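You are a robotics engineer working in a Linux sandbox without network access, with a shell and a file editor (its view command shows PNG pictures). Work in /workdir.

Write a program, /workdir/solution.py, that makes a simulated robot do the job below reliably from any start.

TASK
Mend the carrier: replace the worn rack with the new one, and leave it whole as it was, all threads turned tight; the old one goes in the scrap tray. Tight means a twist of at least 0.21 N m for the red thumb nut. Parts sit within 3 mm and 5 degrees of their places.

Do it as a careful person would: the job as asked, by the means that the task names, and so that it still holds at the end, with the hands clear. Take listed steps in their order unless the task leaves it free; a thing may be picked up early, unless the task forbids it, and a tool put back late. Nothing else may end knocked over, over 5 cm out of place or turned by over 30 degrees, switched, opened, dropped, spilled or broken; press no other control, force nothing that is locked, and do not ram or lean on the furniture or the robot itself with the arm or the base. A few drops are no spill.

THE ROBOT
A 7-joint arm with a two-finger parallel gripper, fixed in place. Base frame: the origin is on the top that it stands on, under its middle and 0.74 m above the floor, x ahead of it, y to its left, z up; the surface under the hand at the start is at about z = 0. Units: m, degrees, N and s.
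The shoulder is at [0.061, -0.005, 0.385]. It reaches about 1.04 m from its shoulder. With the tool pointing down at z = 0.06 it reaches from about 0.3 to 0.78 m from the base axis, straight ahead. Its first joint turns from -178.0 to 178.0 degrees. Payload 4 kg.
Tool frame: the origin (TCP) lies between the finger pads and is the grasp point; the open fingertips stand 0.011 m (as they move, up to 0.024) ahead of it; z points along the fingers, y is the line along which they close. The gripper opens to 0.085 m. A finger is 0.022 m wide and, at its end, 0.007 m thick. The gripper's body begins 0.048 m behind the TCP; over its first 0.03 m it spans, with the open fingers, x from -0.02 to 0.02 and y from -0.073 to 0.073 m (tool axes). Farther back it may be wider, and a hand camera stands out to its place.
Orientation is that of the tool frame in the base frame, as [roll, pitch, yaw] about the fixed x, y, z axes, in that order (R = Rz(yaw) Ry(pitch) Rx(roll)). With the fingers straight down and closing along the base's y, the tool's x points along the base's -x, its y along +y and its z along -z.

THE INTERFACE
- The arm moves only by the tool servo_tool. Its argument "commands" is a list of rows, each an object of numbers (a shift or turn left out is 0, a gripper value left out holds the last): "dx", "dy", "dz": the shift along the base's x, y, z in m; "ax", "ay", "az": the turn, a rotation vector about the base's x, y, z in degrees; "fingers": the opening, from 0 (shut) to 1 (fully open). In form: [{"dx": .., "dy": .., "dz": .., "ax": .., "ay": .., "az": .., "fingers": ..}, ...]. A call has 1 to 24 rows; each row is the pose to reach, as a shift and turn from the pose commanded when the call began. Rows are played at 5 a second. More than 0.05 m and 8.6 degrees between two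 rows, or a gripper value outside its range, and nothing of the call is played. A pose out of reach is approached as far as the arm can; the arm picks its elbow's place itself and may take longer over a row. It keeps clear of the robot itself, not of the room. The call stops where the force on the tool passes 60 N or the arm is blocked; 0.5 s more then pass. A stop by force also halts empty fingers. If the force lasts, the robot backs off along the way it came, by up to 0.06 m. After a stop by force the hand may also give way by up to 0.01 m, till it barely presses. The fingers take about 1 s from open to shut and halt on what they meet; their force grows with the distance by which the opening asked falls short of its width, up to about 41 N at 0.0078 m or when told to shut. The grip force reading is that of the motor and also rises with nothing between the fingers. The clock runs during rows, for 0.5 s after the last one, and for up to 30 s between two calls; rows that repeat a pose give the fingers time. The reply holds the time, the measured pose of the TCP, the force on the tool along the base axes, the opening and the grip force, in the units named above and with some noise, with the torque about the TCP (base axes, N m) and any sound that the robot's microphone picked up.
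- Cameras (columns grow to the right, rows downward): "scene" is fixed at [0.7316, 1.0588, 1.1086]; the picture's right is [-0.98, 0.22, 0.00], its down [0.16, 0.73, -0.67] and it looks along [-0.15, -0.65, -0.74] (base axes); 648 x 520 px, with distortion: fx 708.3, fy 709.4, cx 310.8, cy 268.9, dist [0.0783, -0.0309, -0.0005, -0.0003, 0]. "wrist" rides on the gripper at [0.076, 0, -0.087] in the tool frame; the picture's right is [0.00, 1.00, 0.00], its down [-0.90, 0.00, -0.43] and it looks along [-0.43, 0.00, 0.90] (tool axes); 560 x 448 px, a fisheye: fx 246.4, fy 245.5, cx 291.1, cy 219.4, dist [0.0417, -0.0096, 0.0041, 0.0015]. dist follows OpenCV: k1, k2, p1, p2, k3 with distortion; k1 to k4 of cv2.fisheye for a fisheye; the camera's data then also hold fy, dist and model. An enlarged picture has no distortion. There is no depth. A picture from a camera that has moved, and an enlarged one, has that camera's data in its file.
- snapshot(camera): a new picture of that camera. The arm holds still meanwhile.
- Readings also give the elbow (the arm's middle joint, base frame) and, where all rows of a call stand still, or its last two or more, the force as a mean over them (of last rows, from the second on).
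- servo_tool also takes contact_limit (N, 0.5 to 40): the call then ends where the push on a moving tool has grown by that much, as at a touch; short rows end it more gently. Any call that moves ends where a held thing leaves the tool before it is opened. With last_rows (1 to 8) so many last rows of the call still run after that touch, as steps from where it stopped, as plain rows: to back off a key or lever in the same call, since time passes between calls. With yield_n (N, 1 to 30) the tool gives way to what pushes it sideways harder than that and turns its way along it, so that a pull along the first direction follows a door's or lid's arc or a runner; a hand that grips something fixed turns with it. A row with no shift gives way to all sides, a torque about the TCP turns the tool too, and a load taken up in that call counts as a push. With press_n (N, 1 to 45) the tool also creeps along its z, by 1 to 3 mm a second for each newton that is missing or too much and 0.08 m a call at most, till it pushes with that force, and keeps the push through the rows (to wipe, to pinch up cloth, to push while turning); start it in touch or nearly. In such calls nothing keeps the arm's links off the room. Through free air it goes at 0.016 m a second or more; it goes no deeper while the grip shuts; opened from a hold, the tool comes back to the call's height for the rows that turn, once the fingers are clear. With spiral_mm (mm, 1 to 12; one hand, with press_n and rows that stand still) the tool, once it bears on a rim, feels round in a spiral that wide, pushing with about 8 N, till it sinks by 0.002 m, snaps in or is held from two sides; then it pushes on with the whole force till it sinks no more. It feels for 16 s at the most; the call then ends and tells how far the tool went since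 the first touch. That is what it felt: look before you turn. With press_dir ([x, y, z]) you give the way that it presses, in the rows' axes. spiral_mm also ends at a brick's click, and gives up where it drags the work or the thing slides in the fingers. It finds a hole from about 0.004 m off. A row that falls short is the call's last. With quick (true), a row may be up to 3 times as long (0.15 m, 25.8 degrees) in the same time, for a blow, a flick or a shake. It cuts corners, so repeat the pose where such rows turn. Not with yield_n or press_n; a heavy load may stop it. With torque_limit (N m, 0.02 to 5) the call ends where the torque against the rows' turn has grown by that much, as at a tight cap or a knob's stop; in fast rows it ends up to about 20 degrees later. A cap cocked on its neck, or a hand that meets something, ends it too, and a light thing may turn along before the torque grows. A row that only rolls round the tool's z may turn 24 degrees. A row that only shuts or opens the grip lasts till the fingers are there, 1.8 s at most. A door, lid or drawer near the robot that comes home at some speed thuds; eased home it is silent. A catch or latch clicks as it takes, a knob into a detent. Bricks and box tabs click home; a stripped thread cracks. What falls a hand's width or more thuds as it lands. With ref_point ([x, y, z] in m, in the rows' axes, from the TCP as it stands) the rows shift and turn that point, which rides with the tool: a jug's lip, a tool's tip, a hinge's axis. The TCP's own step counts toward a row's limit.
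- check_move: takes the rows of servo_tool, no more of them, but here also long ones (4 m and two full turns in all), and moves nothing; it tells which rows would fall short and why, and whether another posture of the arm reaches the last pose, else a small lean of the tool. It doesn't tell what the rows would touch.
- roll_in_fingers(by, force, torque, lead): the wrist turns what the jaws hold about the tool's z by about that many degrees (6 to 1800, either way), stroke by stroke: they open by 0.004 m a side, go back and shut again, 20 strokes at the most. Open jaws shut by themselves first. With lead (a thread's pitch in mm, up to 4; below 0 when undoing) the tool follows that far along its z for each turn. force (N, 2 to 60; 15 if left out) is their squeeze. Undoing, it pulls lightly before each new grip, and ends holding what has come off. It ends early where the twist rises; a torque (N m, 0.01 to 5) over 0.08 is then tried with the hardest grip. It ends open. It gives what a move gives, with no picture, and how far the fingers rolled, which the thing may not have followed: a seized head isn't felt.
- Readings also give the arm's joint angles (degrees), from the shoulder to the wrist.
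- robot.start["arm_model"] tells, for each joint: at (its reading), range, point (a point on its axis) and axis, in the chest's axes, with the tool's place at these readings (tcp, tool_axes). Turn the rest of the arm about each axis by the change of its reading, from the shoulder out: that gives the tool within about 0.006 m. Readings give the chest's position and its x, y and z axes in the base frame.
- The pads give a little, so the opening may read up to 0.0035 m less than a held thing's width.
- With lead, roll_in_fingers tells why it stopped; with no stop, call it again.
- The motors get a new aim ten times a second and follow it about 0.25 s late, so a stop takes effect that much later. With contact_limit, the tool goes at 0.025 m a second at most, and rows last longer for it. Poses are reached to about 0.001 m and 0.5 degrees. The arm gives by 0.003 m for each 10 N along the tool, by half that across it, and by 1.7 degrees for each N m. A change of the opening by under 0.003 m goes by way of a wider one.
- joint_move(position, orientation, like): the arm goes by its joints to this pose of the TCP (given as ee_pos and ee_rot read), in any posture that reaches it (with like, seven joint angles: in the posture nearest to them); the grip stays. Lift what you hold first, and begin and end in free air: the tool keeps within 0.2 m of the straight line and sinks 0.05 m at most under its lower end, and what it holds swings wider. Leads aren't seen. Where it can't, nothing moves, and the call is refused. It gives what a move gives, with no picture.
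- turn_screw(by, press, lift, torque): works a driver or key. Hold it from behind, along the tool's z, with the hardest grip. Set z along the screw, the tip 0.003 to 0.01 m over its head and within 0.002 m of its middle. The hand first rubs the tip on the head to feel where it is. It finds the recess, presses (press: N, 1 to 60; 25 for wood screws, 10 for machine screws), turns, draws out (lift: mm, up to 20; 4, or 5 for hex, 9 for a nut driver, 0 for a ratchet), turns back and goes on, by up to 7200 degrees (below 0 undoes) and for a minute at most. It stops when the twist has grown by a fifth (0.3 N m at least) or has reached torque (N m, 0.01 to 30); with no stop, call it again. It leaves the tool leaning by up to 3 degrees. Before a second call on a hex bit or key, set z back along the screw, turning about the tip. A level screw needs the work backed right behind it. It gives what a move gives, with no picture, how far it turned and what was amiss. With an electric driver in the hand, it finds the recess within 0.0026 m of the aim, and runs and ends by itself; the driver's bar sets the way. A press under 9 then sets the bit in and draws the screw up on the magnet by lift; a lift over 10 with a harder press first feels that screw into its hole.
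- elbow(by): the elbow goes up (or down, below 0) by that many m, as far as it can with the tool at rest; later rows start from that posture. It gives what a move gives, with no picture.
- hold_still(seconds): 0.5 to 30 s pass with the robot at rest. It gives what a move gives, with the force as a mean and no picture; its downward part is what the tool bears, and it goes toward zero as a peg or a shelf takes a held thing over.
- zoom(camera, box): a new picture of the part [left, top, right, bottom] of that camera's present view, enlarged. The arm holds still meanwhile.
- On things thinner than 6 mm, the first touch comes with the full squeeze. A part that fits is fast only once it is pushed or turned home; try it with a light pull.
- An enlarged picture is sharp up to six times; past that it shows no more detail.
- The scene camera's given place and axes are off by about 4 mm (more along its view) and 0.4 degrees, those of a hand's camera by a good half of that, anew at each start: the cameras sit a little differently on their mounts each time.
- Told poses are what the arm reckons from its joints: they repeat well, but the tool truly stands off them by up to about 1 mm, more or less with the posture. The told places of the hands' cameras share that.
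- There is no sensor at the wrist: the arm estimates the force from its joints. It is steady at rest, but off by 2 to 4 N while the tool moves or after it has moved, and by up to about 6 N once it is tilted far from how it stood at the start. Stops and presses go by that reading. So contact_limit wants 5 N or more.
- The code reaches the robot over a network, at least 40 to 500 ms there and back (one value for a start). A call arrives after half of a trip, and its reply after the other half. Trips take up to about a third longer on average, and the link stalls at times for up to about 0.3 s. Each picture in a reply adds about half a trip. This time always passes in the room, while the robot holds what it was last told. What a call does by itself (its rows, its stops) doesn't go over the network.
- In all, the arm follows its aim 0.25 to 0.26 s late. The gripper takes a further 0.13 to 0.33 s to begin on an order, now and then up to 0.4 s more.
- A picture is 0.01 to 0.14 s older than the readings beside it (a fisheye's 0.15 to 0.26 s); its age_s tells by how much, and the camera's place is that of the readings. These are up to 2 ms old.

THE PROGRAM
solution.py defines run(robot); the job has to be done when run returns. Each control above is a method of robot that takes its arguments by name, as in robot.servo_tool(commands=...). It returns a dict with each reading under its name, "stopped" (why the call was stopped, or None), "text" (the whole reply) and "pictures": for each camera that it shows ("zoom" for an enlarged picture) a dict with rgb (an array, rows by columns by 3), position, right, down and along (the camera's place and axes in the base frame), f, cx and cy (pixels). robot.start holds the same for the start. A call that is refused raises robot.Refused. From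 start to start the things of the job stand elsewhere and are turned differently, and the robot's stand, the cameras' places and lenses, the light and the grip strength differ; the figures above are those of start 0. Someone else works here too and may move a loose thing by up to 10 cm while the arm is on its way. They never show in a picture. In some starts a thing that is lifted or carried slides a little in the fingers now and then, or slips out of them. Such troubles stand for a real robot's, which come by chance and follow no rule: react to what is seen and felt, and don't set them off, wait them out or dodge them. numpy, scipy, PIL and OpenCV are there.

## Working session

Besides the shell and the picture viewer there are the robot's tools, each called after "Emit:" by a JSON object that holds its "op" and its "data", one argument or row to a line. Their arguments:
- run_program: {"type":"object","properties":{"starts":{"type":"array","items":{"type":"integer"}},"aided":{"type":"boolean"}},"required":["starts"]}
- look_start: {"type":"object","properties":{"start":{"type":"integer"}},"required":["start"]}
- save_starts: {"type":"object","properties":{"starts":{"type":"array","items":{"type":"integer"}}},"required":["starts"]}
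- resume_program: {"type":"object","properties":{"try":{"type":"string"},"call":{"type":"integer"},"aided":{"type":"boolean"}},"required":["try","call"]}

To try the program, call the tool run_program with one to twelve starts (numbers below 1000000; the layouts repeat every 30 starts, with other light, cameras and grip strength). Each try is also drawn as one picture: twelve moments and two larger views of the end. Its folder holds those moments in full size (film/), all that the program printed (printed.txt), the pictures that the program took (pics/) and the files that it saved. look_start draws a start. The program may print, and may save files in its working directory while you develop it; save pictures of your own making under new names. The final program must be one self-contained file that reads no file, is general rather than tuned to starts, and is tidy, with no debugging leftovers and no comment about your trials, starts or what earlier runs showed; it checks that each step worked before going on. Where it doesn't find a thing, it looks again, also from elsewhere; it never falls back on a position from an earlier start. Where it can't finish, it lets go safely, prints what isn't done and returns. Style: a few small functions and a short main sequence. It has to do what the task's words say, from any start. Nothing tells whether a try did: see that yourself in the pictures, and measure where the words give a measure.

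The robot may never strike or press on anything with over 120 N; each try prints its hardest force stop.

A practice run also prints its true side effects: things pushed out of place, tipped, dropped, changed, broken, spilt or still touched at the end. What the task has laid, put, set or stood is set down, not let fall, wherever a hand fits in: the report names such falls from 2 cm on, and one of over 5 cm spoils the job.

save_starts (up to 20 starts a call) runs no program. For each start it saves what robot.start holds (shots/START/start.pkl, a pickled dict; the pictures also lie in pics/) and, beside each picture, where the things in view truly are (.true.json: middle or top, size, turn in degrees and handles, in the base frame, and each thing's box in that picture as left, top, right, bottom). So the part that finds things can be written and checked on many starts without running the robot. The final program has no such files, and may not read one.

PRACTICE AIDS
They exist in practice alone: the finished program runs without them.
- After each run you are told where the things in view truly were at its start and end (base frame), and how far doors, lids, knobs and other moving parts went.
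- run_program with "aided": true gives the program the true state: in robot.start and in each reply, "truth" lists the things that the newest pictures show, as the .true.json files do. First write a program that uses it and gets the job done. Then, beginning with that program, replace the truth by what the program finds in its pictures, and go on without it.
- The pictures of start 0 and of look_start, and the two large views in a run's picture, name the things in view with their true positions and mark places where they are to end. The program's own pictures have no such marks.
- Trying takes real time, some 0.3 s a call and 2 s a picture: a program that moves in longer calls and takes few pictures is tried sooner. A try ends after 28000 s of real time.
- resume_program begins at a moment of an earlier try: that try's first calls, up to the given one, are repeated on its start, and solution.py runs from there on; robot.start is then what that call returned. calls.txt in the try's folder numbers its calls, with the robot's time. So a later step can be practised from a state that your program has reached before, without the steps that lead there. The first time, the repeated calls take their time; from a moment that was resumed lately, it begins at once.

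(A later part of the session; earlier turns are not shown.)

```bash
cd /workdir && wc -l dev/sol.py && sed -n 1,330p dev/sol.py
```

```text
1002 dev/sol.py
"""Mend the rack carrier: nuts and blocks off, worn rack to the tray, new rack on, all back and tight.

Lengths are in m and angles in degrees. A pose is a 4 x 4 matrix in the base frame; that of a
part has its origin in the middle of its foot and its x along its length.
"""
from collections import namedtuple
from dataclasses import dataclass
from itertools import product

import cv2
import numpy as np
from scipy.optimize import least_squares
from scipy.spatial import cKDTree
from scipy.spatial.transform import Rotation

# The robot
SHOULDER = np.array([0.06, 0.0, 0.385])
HAND_LENGTH, ARM_REACH, FULL_OPENING = 0.3095, 0.722, 0.085
PLATE = np.array([[-0.11, -0.14], [0.13, 0.22]])  # corners of its stand's plate, which overhangs the bench
GRIP_HEIGHT = 0.0275  # TCP over the foot of a gripped part: the fingertips stay clear of what it rests on
CARRY_HEIGHT, LOOKOUT_HEIGHT = 0.115, 0.36

# The carrier
STUD_X, STUD_TOP, TOOTH_X = 0.1225, 0.071, 0.0335
RACK_SEAT, BLOCK_SEAT, NUT_SEAT, THREAD_END, TRAY_FLOOR = 0.022, 0.034, 0.058, 0.0657, 0.004
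PITCH, STROKE, TIGHT = 0.00125, 280, 0.42
ATTEMPTS = 6
NUDGES = [(0, 0, 0), (0.0013, 0, 0), (-0.0013, 0, 0), (0, 0.0013, 0), (0, -0.0013, 0), (0, 0, 0.5), (0, 0, -0.5)]

X, Y, Z = np.eye(3)
ORIGIN = np.eye(4)


class Mishap(Exception):
    """A step went wrong and is worth trying anew."""


# ---------------------------------------------------------------- geometry

def turn(vector):
    return Rotation.from_rotvec(vector, degrees=True).as_matrix()


def turn_of(matrix):
    return Rotation.from_matrix(matrix[:3, :3]).as_rotvec(degrees=True)


def moved(pose, shift, rotation=(0, 0, 0)):
    """The pose shifted, and turned about its own origin, along the outer axes."""
    out = pose.copy()
    out[:3, :3], out[:3, 3] = turn(rotation) @ pose[:3, :3], pose[:3, 3] + shift
    return out


def pose_at(position, yaw=0.0):
    return moved(ORIGIN, position, yaw * Z)


def at_height(pose, z):
    return moved(pose, (z - pose[2, 3]) * Z)


def placed(pose, points):
    return points @ pose[:3, :3].T + pose[:3, 3]


def yaw_of(pose):
    return np.degrees(np.arctan2(pose[1, 0], pose[0, 0]))


def bearing(pose):
    return np.degrees(np.arctan2(pose[1, 3], pose[0, 3] - SHOULDER[0]))


def radius(pose):
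    return np.linalg.norm(pose[:2, 3] - SHOULDER[:2])


def apart(a, b):
    return np.linalg.norm(a[:2, 3] - b[:2, 3])


def wrapped(angle, period=360):
    return (angle + period / 2) % period - period / 2


def facing(pose, yaw, period):
    """Of the poses that a symmetric part cannot tell apart, the one whose yaw is nearest to this."""
    spin = yaw + wrapped(yaw_of(pose) - yaw, period) - yaw_of(pose)
    return pose @ pose_at(0, spin)


def hand_over(pose, height=GRIP_HEIGHT, offset=0.0, pitch=0.0):
    """The hand pointing down at a part, its camera on the part's +x side; a pitch lifts the camera."""
    return pose @ moved(ORIGIN, [offset, 0, height], 180 * X) @ moved(ORIGIN, 0, pitch * Y)


def lean_needed(tool):
    """How far a hand that points down has to lean outward to get there."""
    leans = np.radians(np.arange(41))
    out, up = radius(tool) - HAND_LENGTH * np.sin(leans), tool[2, 3] - SHOULDER[2] + HAND_LENGTH * np.cos(leans)
    return np.count_nonzero(np.hypot(out, up) > ARM_REACH)


def leaning(tool, lean=None):
    """The hand leant outward: by so much, or as far as it must."""
    return moved(tool, 0, -(lean or lean_needed(tool)) * turn(bearing(tool) * Z) @ Y)


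def aloft(angle, distance, yaw):
    """The hand pointing down from over everything on the bench."""
    return hand_over(pose_at(SHOULDER * X + np.clip(distance, 0.43, 0.6) * turn(angle * Z) @ X, yaw), LOOKOUT_HEIGHT)


def off_plate(points):
    return np.min(np.linalg.norm(points[:, :2] - np.clip(points[:, :2], *PLATE), axis=1))


# ---------------------------------------------------------------- shapes
# An edge sample is four vectors: its point, its direction, and the normals of the two faces that
# meet there. It shows as an outline where just one of the two faces the camera.

def prism(profile, width, step):
    """Edges of a profile in x and z, listed clockwise, drawn out along y."""
    corners = np.array([[x, 0, z] for x, z in profile], float)
    runs = np.roll(corners, -1, 0) - corners
    lengths = np.linalg.norm(runs, axis=1)
    runs /= lengths[:, None]
    faces, edges = np.cross(runs, Y), []
    for i, corner in enumerate(corners):
        for s in np.arange(step, lengths[i] - step / 2, step):
            edges += [[corner + s * runs[i] + side * width / 2, runs[i], faces[i], side] for side in (Y, -Y)]
        if faces[i - 1] @ runs[i] < 0:
            across = np.arange(step, width - step / 2, step) - width / 2
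            edges += [[corner + y * Y, Y, faces[i - 1], faces[i]] for y in across]
    return np.array(edges)


def box(length, width, height, step):
    return prism([(-length / 2, 0), (-length / 2, height), (length / 2, height), (length / 2, 0)], width, step)


def circle(x, z, size, count):
    """A level circle that always shows."""
    spokes = [turn(angle * Z) @ X for angle in np.linspace(0, 360, count, endpoint=False)]
    return np.array([[[x, 0, z] + size * spoke, np.cross(Z, spoke), Z, -Z] for spoke in spokes])


def wheel(y, size, width):
    """Edges of a disc that stands across y, on the axis of a nut that lies on its rim."""
    angles = np.radians(np.arange(0, -360, -15))
    edges = prism(np.c_[size * np.cos(angles), 0.015 + size * np.sin(angles)], width, 0.0012)
    edges[:, 0] += y * Y
    return edges


def rack_edges():
    half = [(22, 36), (45, 36), (67, 14), (89, 36), (100.5, 36), (100.5, 12), (144, 12), (144, 0)]
    profile = np.array([(-x, z) for x, z in half[::-1]] + [(0, 14)] + half) / 1000
    return np.vstack([prism(profile, 0.034, 0.003)] + [circle(x, 0.012, 0.0044, 24) for x in (-STUD_X, STUD_X)])


class Kind(namedtuple("Kind", "tint length width height period edges rounding roll", defaults=(0, 0))):
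    """A part's colour and shape, as it lies: on its foot, or rolled about its length."""

    @property
    def long(self):
        return self.length > 0.1

    def rolled(self, roll, edges=None):
        width, height = (self.height, self.width) if roll % 180 else (self.width, self.height)
        own = self.edges[np.any(self.edges[:, 2] != -self.edges[:, 3], 1)] @ turn(roll * X).T
        own[:, 0] += height / 2 * Z - turn(roll * X) @ Z * self.height / 2
        period = 180 if roll % 180 else self.period
        return self._replace(width=width, height=height, period=period, roll=roll, edges=own if edges is None else edges)

    def bulk(self, pose):
        """Points that fill it."""
        sizes = np.array([self.length, self.width, self.height])
        grid = np.meshgrid(*(np.linspace(0, size, int(size / 0.007) + 2) for size in sizes))
        return placed(pose, np.stack(grid, -1).reshape(-1, 3) - sizes * [0.5, 0.5, 0])


NUT = Kind("red", 0.03, 0.03, 0.016, 1, np.vstack(
    [circle(0, 0.016, 0.01505, 60), circle(0, 0.0162, 0.00575, 36), circle(0, 0.0162, 0.0042, 24)]))
BLOCK = Kind("green", 0.042, 0.042, 0.024, 90, np.vstack(
    [box(0.042, 0.042, 0.024, 0.002), circle(0, 0.0225, 0.0045, 24)]), rounding=0.0028)
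NEW_RACK = Kind("white", 0.288, 0.034, 0.036, 180, rack_edges())
WORN_RACK = NEW_RACK._replace(tint="yellow")
TRAY = Kind("red", 0.35, 0.11, 0.035, 180, box(0.35, 0.11, 0.035, 0.01))
BASE = Kind("white", 0.31, 0.05, RACK_SEAT, 180, None)
STUD = Kind("white", 0.008, 0.008, STUD_TOP, 1, None)


def ways_to_lie(kind):
    """How a thing may have come to rest, the likeliest first: as what, how high, and how sloped."""
    if kind is TRAY:
        return [(kind, 0, 0)]
    if kind is NUT:
        under = np.vstack([circle(0, 0.010, 0.01505, 60), circle(0, 0.016, 0.009, 48), circle(0, 0.016, 0.0042, 24)])
        sides = [kind.rolled(90 * way, np.vstack([wheel(-0.003 * way, 0.015, 0.010), wheel(0.005 * way, 0.009, 0.006)]))
                 for way in (1, -1)]
        kinds = [kind, kind.rolled(180, under), *sides]
    else:
        kinds = [kind] + [kind.rolled(roll) for roll in ((90, -90, 180) if kind.long else (90,))]
    if kind.long:
        rests = [(0, 0), (RACK_SEAT, 0), (0.018, 7), (0.018, -7), (0.036, 14), (0.036, -14), (0.047, 10), (0.047, -10), (0.065, 0)]
    else:
        rests = [(0, 0), (BLOCK_SEAT, 0), (NUT_SEAT, 0), (THREAD_END, 0)]
    return [(lying, *rest) for rest, lying in product(rests, kinds)]


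def hull(opening):
    """Points on the outside of the hand, in the tool frame."""
    rings = [(0.011, opening / 2 + 0.007, 0.02), (0.011, opening / 2 + 0.012, 0), (0.02, opening / 2 + 0.03, -0.025),
             (0.02, 0.073, -0.048), (0.04, 0.065, -0.09), (0.045, 0.045, -0.16)]
    points = [(a * x, b * y, z) for (x, y, z), a, b in product(rings, (-1, 0, 1), (-1, 1))]
    return np.array(points + [(0.1, y, -0.075) for y in (-0.025, 0, 0.025)])


@dataclass(eq=False)
class Thing:
    name: str
    upright: Kind
    pose: np.ndarray = None
    seat: np.ndarray = None  # its place on the carrier

    def __post_init__(self):
        self.kind = self.upright

    def on_carrier(self):
        return self.pose is not None and self.pose[2, 3] > 0.01

    def on_stud(self):
        return self.on_carrier() and apart(self.pose, self.seat) < 0.004


# ---------------------------------------------------------------- pictures

def project(pic, points):
    axes = np.array([pic["right"], pic["down"], pic["along"]])
    x, y, z = np.moveaxis((points - pic["position"]) @ axes.T, -1, 0)
    d = pic.get("dist")
    if pic.get("model") == "fisheye":
        r = np.hypot(x, y) + 1e-12
        t = np.minimum(np.arctan2(r, z), 1.5)
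        k = t * (1 + d[0] * t**2 + d[1] * t**4 + d[2] * t**6 + d[3] * t**8) / r
        x, y = x * k, y * k
    else:
        x, y = x / np.maximum(z, 1e-3), y / np.maximum(z, 1e-3)
        if d is not None:
            r = np.minimum(x * x + y * y, 1.0)
            k = 1 + d[0] * r + d[1] * r**2 + d[4] * r**3
            x, y = (x * k + 2 * d[2] * x * y + d[3] * (r + 2 * x * x),
                    y * k + 2 * d[3] * x * y + d[2] * (r + 2 * y * y))
    return np.stack([pic["cx"] + pic["f"] * x, pic["cy"] + pic.get("fy", pic["f"]) * y], -1)


def pixels_per_metre(pic, points):
    return pic["f"] / np.linalg.norm(points - pic["position"], axis=-1)


def sample(image, pixels):
    pixels = np.clip(pixels, -9, 9999).astype(np.float32)
    return cv2.remap(image, pixels[..., 0], pixels[..., 1], cv2.INTER_LINEAR)


def tinted(pic, tint, known=()):
    """How much of a colour each pixel has, from 0 to 1, but for those round the known points."""
    rgb = cv2.GaussianBlur(pic["rgb"].astype(np.float32), (0, 0), 0.7) + 8
    level = rgb.mean(2)
    grey = (np.ptp(rgb, axis=2) < 0.3 * level) & (level > 55) & (level < 200)
    cast = np.median(rgb[grey] / level[grey, None], 0) if grey.any() else 1.0
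    r, g, b = np.moveaxis(rgb / cast**0.8, -1, 0)
    share = {"red": (r - np.maximum(g, b)) / r * 5 - 0.6,
             "green": (g - np.maximum(r, b)) / g * 8 - 0.3,
             "yellow": np.minimum((g - b) / g * 5 - 0.5, 1.5 - np.abs(r / g - 1.12) * 5),
             "white": np.log(rgb.min(2) / 263) * 1.3 + 1}[tint]
    share = np.clip(share, 0, 1).astype(np.float32)
    for points in known:
        for (u, v), scale in zip(project(pic, points), pixels_per_metre(pic, points)):
            cv2.circle(share, (round(u), round(v)), int(0.006 * scale) + 3, 0, -1)
    return share


def spot(pic, share, kind, around, span):
    """The rough pose of the best patch of a kind's size near a pose, or None."""
    cell = max(span / 150, 0.002)
    middle = int(span / cell)
    steps = np.arange(-middle, middle + 1) * cell
    x, y = np.meshgrid(steps, steps)
    plan = sample(share, project(pic, around[:3, 3] + np.dstack([x, y, 0 * x + 0.6 * kind.height])))
    nearness = 1 - 0.3 * np.hypot(x, y) / span
    length, width, band = kind.length / cell, kind.width / cell, 0.008 / cell + 1
    gap = band + 0.1 * width
    best, found = 0.2, None
    for yaw in range(0, kind.period, 2):
        turned = cv2.warpAffine(plan, cv2.getRotationMatrix2D((middle, middle), yaw, 1), plan.shape)
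        inside, sides, ends = (cv2.blur(turned, (int(a) | 1, int(b) | 1))
                               for a, b in ((length, width), (length, band), (band, width)))
        beside = ([np.roll(sides, way * round(width / 2 + gap), 0) for way in (-1, 1)]
                  + [np.roll(ends, way * round(length / 2 + gap), 1) for way in (-1, 1)])
        score = (inside - 0.7 * np.max(beside, 0) - 0.3 * np.mean(beside, 0)) * nearness
        row, column = np.unravel_index(np.argmax(score), score.shape)
        if score[row, column] > best:
            best = score[row, column]
            found = pose_at(around[:3, 3] + turn(yaw * Z) @ [steps[column], steps[row], 0], yaw)
    log('spot', kind.tint, kind.roll, round(float(best), 2), show(found))  # DEBUG
    return found


def outline(pic, kind, pose):
    """The edge samples that show: their points on the part, their pixels and their normals there."""
    points, runs, first, second = np.moveaxis(kind.edges, 1, 0)
    view = placed(np.linalg.inv(pose), np.array(pic["position"])) - points
    out = np.cross(runs, view)
    out *= np.sign(np.sum(out * (first + second), 1, keepdims=True)) / np.linalg.norm(out, axis=1, keepdims=True)
    points = points + kind.rounding * (out - first - second)
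    pixels = project(pic, placed(pose, points))
    shows = np.sum(view * first, 1) * np.sum(view * second, 1) < 0
    shows &= np.all((pixels > 4) & (pixels < np.array(pic["rgb"].shape[1::-1]) - 5), 1)
    runs = project(pic, placed(pose, points + 1e-4 * runs)) - pixels
    normals = runs[:, ::-1] * [1, -1] / (np.linalg.norm(runs, axis=1, keepdims=True) + 1e-12)
    return points[shows], pixels[shows], normals[shows]


def contrast(pic, pixels, normals, blur):
    image = cv2.GaussianBlur(pic["rgb"].astype(np.float32), (0, 0), blur)
    return np.linalg.norm(sample(image, pixels + blur * normals) - sample(image, pixels - blur * normals), axis=-1)
```

```bash
cd /workdir && sed -n 330,680p dev/sol.py
```

```text
def slide(pic, kind, pose, axes, reach=0.009):
    """The pose shifted along two axes to where its outline lies best on the picture's edges."""
    points, _, normals = outline(pic, kind, pose)
    if len(points) < 20:
        return pose
    shifts = np.array(list(product(np.linspace(-reach, reach, 31), repeat=2))) @ np.array(axes)
    pixels = project(pic, placed(pose, points) + shifts[:, None])
    edge = contrast(pic, pixels, normals, max(1.0, pixels_per_metre(pic, pose[:3, 3]) * reach / 20))
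    return moved(pose, shifts[np.argmax(np.mean(edge / (edge + 30), 1))])


def edge_gaps(pic, pixels, normals, span):
    """How far along each normal the picture's edge lies, and how far that can be trusted."""
    offsets = np.linspace(-span, span, 41)
    edge = contrast(pic, pixels[:, None] + offsets[:, None] * normals[:, None], normals[:, None], 0.8)
    peak = offsets[np.argmax(edge * np.exp(-0.5 * (offsets / span) ** 2), 1)]
    edge *= np.abs(offsets - peak[:, None]) < 1.5
    mass = np.maximum(edge - 0.6 * edge.max(1, keepdims=True), 0) + 1e-9
    return mass @ offsets / mass.sum(1), np.clip((edge.max(1) - 8) / 20, 0, 1)


def fit(pic, kind, rough, leeway, axes=(X, Y)):
    """The pose that lays the outline on the picture's edges, and the share of it that then agrees.

    leeway is how far it may stray: three shifts and three turns along its own axes.
    """
    def trial(change):
        return guess @ moved(ORIGIN, *(change * leeway).reshape(2, 3))

    def misses(change):
        return np.sum((project(pic, placed(trial(change), points)) - pixels) * normals, 1) - gaps

    guess = slide(pic, kind, rough, axes)
    change, scale = np.zeros(6), pixels_per_metre(pic, guess[:3, 3])
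    for span in np.geomspace(max(scale * (0.001 + 0.015 * kind.length), 3), 2.5, 6):
        points, pixels, normals = outline(pic, kind, trial(change))
        if len(points) < 20:
            return guess, 0.0
        gaps, trust = edge_gaps(pic, pixels, normals, span)
        change = least_squares(lambda c: np.r_[misses(c) * trust, 0.3 * c], change, loss="cauchy", f_scale=span / 5).x
    agrees = (np.abs(misses(change)) < 0.7 + 0.00015 * scale) & (trust > 0.3)
    log_fit(pic, kind, trial(change), pixels, agrees, change * leeway)  # DEBUG
    return trial(change), np.mean(agrees)


RESTING = np.array([0.003, 0.003, 0.0005, 0, 0, 3])
PERCHED = np.array([0.003, 0.003, 0.003, 2, 2, 3])
ON_STUD = np.array([0.003, 0.003, 0.003, 0.1, 0.1, 0.1])
GRIPPED = np.array([0.003, 0.001, 0.003, 0.5, 3, 0.3])


# ---------------------------------------------------------------- the hand

class Hand:
    """The arm's moves in poses, and its camera."""

    def __init__(self, robot):
        self.robot = robot
        self.take_in(robot.start)
        self.lens = self.carried(robot.start["pictures"]["wrist"], np.linalg.inv(self.pose))
        self.mount = ORIGIN  # how the camera sits off its told place, in the tool frame
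        self.cruise = CARRY_HEIGHT

    def take_in(self, reply):
        self.reply, self.joints, self.pose = reply, reply["joint angles"], pose_at(reply["ee_pos"])
        self.pose[:3, :3] = Rotation.from_euler("xyz", reply["ee_rot"], degrees=True).as_matrix()
        self.aim = self.pose

    def call(self, control, **arguments):
        try:
            self.take_in(getattr(self.robot, control)(**arguments))
        except self.robot.Refused as why:
            raise Mishap(f"{control} was refused: {why}") from why

    def play(self, poses, opening=None, row=0, **limits):
        """One call through these poses, with a new opening from some row on; returns whether it touched."""
        steps = [np.r_[pose[:3, 3] - self.aim[:3, 3], turn_of(pose[:3, :3] @ self.aim[:3, :3].T)] for pose in poses]
        rows = [dict(zip(("dx", "dy", "dz", "ax", "ay", "az"), step.tolist())) for step in steps]
        if opening is not None:
            rows[row]["fingers"] = min(opening / FULL_OPENING, 1.0)
        self.call("servo_tool", commands=rows, **limits)
        stopped = self.reply["stopped"]
        if stopped and not (limits and "force" in stopped):
            raise Mishap(stopped)
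        if "out of reach" not in self.reply["text"]:
            self.aim = at_height(poses[-1], self.pose[2, 3]) if stopped else poses[-1]
        elif np.abs(self.pose - poses[-1]).max(0) @ [0.1, 0, 0, 1] > 0.005:
            raise Mishap("a pose was out of reach")
        return bool(stopped)

    def heading(self):
        """How far the wrist has wound the camera anticlockwise from pointing outward."""
        wrist = self.joints[4] + self.joints[6]
        return wrist + wrapped(yaw_of(self.aim) - bearing(self.aim) - wrist)

    def path(self, goal, pace):
        """Poses on the straight way to the goal, turning the way that leaves the wrist least wound."""
        shift = goal[:3, 3] - self.aim[:3, 3]
        spin = wrapped(yaw_of(goal) - yaw_of(self.aim))
        if abs(self.heading() + spin + bearing(self.aim) - bearing(goal)) > 185 and abs(spin) > 10:
            spin -= 360 * np.sign(self.heading() + spin)
        tilt = turn_of(turn(-spin * Z) @ goal[:3, :3] @ self.aim[:3, :3].T)
        count = int(max(np.linalg.norm(shift) / pace, (abs(spin) + np.linalg.norm(tilt)) / 8)) + 1
        return [moved(moved(self.aim, shift * part, tilt * part), 0, spin * part * Z)
                for part in np.arange(1, count + 1) / count]

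    def move(self, goal, pace=0.035, settle=0, opening=None):
        """A move through free air."""
        poses = self.path(goal, pace) + [goal] * settle
        for first in range(0, len(poses), 24):
            self.play(poses[first:first + 24], opening)

    def rise(self, z=0.0, pace=0.035):
        if self.aim[2, 3] < max(z, self.cruise) - 0.004:
            self.move(at_height(self.aim, max(z, self.cruise)), pace)

    def survey(self, angle, distance=0.5):
        """Up, and to a lookout in this direction."""
        self.rise()
        if self.aim[2, 3] < LOOKOUT_HEIGHT - 0.01:
            self.move(aloft(bearing(self.aim), radius(self.aim), yaw_of(self.aim)))
        self.move(aloft(angle, distance, angle), settle=2)

    def travel(self, goal, settle=2, opening=None):
        """Up, across and down to the goal."""
        self.rise()
        if self.aim[2, 3] > LOOKOUT_HEIGHT - 0.05:
            self.move(aloft(bearing(goal), radius(goal), yaw_of(goal)), opening=opening)
        if goal[2, 3] < self.cruise - 0.005:
            self.move(at_height(goal, self.cruise), opening=opening)
        self.move(goal, settle=settle, opening=opening)

    def hone(self, goal):
        """Ease down to the goal, and make up for what friction in the joints leaves of the way."""
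        self.move(moved(goal, 0.002 * Z), pace=0.005, settle=2)
        log('hone', show(np.linalg.inv(goal) @ self.pose))  # DEBUG
        shift = (goal - self.pose)[:3, 3] * [1, 1, 0] - 0.002 * Z
        self.move(moved(self.aim, shift, wrapped(yaw_of(goal) - yaw_of(self.pose)) * Z), settle=2)

    def lower(self, z, force=6):
        """Down to this height or to the first touch; returns whether it touched."""
        return self.play(self.path(at_height(self.aim, z), 0.006)[:24], contact_limit=force)

    def roll(self, heading):
        """Poses that turn the hand about its own axis to this heading."""
        angle = heading - self.heading()
        count = int(abs(angle) / 23.5) + 1
        return [moved(self.aim, 0, angle * (i + 1) / count * Z) for i in range(count)]

    def straighten(self):
        """Bring the elbow back up if the arm has wound itself far aside."""
        if abs(self.joints[2]) > 70:
            self.rise(LOOKOUT_HEIGHT - 0.1)
            goal = aloft(bearing(self.aim), 0.5, bearing(self.aim))
            self.call("joint_move", position=goal[:3, 3].tolist(), orientation=[180, 0, yaw_of(goal)],
                      like=[bearing(goal), 30, 0, 80, 0, 70, 0])

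    def grip(self, opening):
        self.play([self.aim], opening)

    def holds(self, kind):
        return abs(self.reply["opening"] - kind.width - 0.001) < 0.0055 and self.reply["finger_force"] > 10

    @staticmethod
    def carried(pic, pose):
        """The picture with its camera moved by this pose."""
        axes = {axis: pose[:3, :3] @ pic[axis] for axis in ("right", "down", "along")}
        return {**pic, **axes, "position": placed(pose, np.array(pic["position"]))}

    def look(self, kind=None, pose=None):
        """A picture from the hand; an enlarged one if it is of a small part."""
        if kind is None or kind.long:
            pic = self.robot.snapshot(camera="wrist")["pictures"]["wrist"]
        else:
            lens = self.carried(self.lens, self.pose @ self.mount)
            size, centre = np.array(lens["rgb"].shape[1::-1]), placed(pose, 0.7 * kind.height * Z)
            half = size / size[1] * np.clip(pixels_per_metre(lens, centre) * (0.7 * kind.length + 0.007), 38, 150)
            middle = np.clip(project(lens, centre), half, size - half)
            pic = self.robot.zoom(camera="wrist", box=np.r_[middle - half, middle + half].tolist())["pictures"]["zoom"]
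        return self.carried(pic, self.pose @ self.mount @ np.linalg.inv(self.pose))


# ---------------------------------------------------------------- finding things

class Job:
    """What is known of the bench."""

    def __init__(self, robot):
        self.robot, self.hand = robot, Hand(robot)
        self.carrier = None  # the rack's seat, x pointing away from the robot
        self.nuts = [Thing(f"the {end} nut", NUT) for end in ("near", "far")]
        self.blocks = [Thing(f"the {end} block", BLOCK) for end in ("near", "far")]
        self.worn, self.new = Thing("the worn rack", WORN_RACK), Thing("the new rack", NEW_RACK)
        self.tray = Thing("the scrap tray", TRAY)
        self.held = None  # pose of the gripped part in the tool frame

    def others(self, thing, tint=None):
        """Points that fill everything else whose place is known, or just what has this colour."""
        things = self.nuts + self.blocks + [self.worn, self.new, self.tray]
        known = [(t.kind, t.pose) for t in things if t is not thing and t.pose is not None]
        if self.carrier is not None:
            known += [(BASE, at_height(self.carrier, 0))] + [(STUD, at_height(nut.seat, 0)) for nut in self.nuts]
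        return [kind.bulk(pose) for kind, pose in known if tint in (None, kind.tint)]

    def room(self, thing):
        """A measure of how near any of some points comes to the other things."""
        tree = cKDTree(np.vstack(self.others(thing)))
        return lambda points: min(tree.query(points, distance_upper_bound=0.08)[0].min(), 0.08)


def wide_views(job):
    """Pictures of the bench, from ever new places."""
    for angle in (30, 65, 0, -30):
        yield job.robot.snapshot(camera="scene")["pictures"]["scene"]
        job.hand.survey(angle)
        yield job.hand.look()


def sight_nut(hand, guess):
    pose, agreement = fit(hand.look(NUT, guess), NUT, guess, ON_STUD)
    if agreement < 0.45:
        raise Mishap("no nut to be seen on the stud")
    return pose


def calibrate(hand, sights):
    """Work out how the camera sits from sightings of two nuts; returns where each sighting puts its nut."""
    def tops(unknown):
        mount = moved(ORIGIN, unknown[:3], unknown[3:6])
        mount[:3, 3] += hand.lens["position"] - mount[:3, :3] @ hand.lens["position"]
        return mount, np.array([placed(tool @ mount, top) for _, tool, top in sights])

    def misses(unknown):
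        out = [unknown[:3] / 0.003, unknown[3:6] / 0.3]
        for (index, tool, _), top in zip(sights, tops(unknown)[1]):
            miss = top - [*unknown[6 + 2 * index:8 + 2 * index], NUT_SEAT + NUT.height]
            ray = top - placed(tool, hand.lens["position"])
            out.append((miss - 0.7 * ray * (miss @ ray) / (ray @ ray)) / 0.00025)
        return np.concatenate(out)

    start = np.r_[np.zeros(6), tops(np.zeros(6))[1][:2, :2].ravel()]
    solution = least_squares(misses, start, x_scale=[0.001] * 3 + [0.1] * 3 + [0.001] * 4)
    log('mount', solution.x[:3] * 1000, solution.x[3:6], 'res', np.abs(solution.fun[6:]).max().round(1))  # DEBUG
    if np.abs(solution.fun[6:]).max() > 5:
        raise Mishap("the sightings of the nuts disagree")
    hand.mount, seen = tops(solution.x)
    return seen


def measure_carrier(job, rough):
    """Sight the two nuts from several poses, and set the places of all parts by them."""
    hand = job.hand
    hand.travel(hand_over(rough, 0.14, TOOTH_X), opening=FULL_OPENING)
    hand.mount, sights = ORIGIN, []
    pic = hand.look()
    nuts = [spot(pic, tinted(pic, NUT.tint), NUT, at_height(rough @ pose_at(x * X), NUT_SEAT), 0.06) for x in (-STUD_X, STUD_X)]
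    if any(nut is None for nut in nuts) or abs(apart(*nuts) - 2 * STUD_X) > 0.015:
        raise Mishap("the rack that was seen is not on the carrier")
    for index, spin in ((0, None), (1, None), (1, 0), (0, 0), (0, 100), (0, -100)):
        if spin is not None:
            hand.move(hand_over(pose_at(nuts[index][:3, 3], yaw_of(rough) + spin), 0.047), settle=3)
        seen = sight_nut(hand, nuts[index])
        sights.append((index, hand.pose, placed(np.linalg.inv(hand.pose) @ seen, NUT.height * Z)))
        nuts[index] = pose_at([*seen[:2, 3], NUT_SEAT])
    near, far, over_far, over_near = calibrate(hand, sights)[:4, :2]
    yaw = np.degrees(np.arctan2(*(far - near)[::-1]))
    job.carrier = job.worn.pose = job.worn.seat = job.new.seat = pose_at([*(near + far) / 2, RACK_SEAT], yaw)
    for stud, nut, block, outward in zip((over_near, over_far), job.nuts, job.blocks, (-X, X)):
        nut.pose = nut.seat = pose_at([*stud, NUT_SEAT], yaw)
        block.pose = block.seat = pose_at([*stud, BLOCK_SEAT], yaw) @ pose_at(0.0007 * outward)  # clear of the rack's step


def find_carrier(job, rack):
    """Find the carrier by its worn rack."""
    job.hand.survey(28)
    for pic in wide_views(job):
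        rough = spot(pic, tinted(pic, rack.kind.tint), rack.kind._replace(length=0.2), pose_at([0.42, 0.15, RACK_SEAT]), 0.65)
        if rough is not None and lean_needed(rough) == 0 and off_plate(rack.kind.bulk(rough)) > 0.03:
            try:
                return measure_carrier(job, facing(rough, bearing(rough), 180))
            except Mishap as why:
                print("Looking again:", why)
    raise Mishap("the carrier was not found")


def measure(job, thing, near):
    """How and where a thing lies near a pose, seen from where the hand is; None if it isn't there."""
    wide, best, found = job.hand.look(), 0.55, None
    share = tinted(wide, thing.kind.tint, job.others(thing, thing.kind.tint))
    for kind, level, slope in ways_to_lie(thing.upright):
        rough = spot(wide, share, kind, at_height(near, level), 0.3)
        if rough is None or (level and not kind.long and apart(rough, job.carrier) > 0.17):
            continue
        rough = facing(rough, bearing(rough) if kind.long else yaw_of(job.carrier), kind.period) @ moved(ORIGIN, 0, slope * Y)
        pic = wide if kind.long else job.hand.look(kind, rough)
        pose, agreement = fit(pic, kind, rough, PERCHED if level else RESTING)
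        if agreement > best:
            best, found = agreement, (kind, pose if level else at_height(pose, 0))
        if best > (0.72 if kind.long else 0.85):
            break
    return found


def inspect(job, thing, pose):
    """Measure a thing from close by, following it if it lies elsewhere; None if it isn't there."""
    for _ in range(3):
        if off_plate(pose[None, :3, 3]) < 0.02 or lean_needed(pose) > 35:
            return None
        below = pose_at([*pose[:2, 3], 0], yaw_of(pose))
        view = hand_over(below, 0.2, TOOTH_X) if thing.kind.long else hand_over(below, CARRY_HEIGHT + pose[2, 3] / 2)
        job.hand.travel(leaning(view), opening=FULL_OPENING)
        found = measure(job, thing, below)
        if found is None or apart(found[1], pose) < 0.03:
            return found
        pose = found[1]


def search(job, thing):
    """The places where a thing may lie: where it was last, then wherever it shows from high up."""
    if thing.pose is not None:
        yield thing.pose
    known = job.others(thing, thing.kind.tint)
    for pic in wide_views(job):
        rough = spot(pic, tinted(pic, thing.kind.tint, known), thing.upright, pose_at([0.42, 0.15, 0]), 0.65)
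        if rough is not None:
            job.hand.survey(bearing(rough), radius(rough) - 0.03)
            found = measure(job, thing, rough)
            if found:
                yield found[1]
            known.append(thing.upright.bulk(rough))


def locate(job, thing):
    """Measure how and where a loose thing lies now."""
    for rough in search(job, thing):
        found = inspect(job, thing, rough)
        if found:
            thing.kind, thing.pose = found
            log('located', thing.name, thing.kind.roll, show(thing.pose))  # DEBUG
            return
    raise Mishap(f"{thing.name} was not found")


def free_place(job, thing, hand_at):
    """The nearest place by the carrier with room for the thing and the hand, which hand_at puts there."""
    back = np.sign((np.linalg.inv(job.carrier) @ job.tray.pose)[1, 3])
    room, hand = job.room(thing), hull(thing.kind.width + 0.022)
    body = thing.kind.bulk(ORIGIN)[::7]
```

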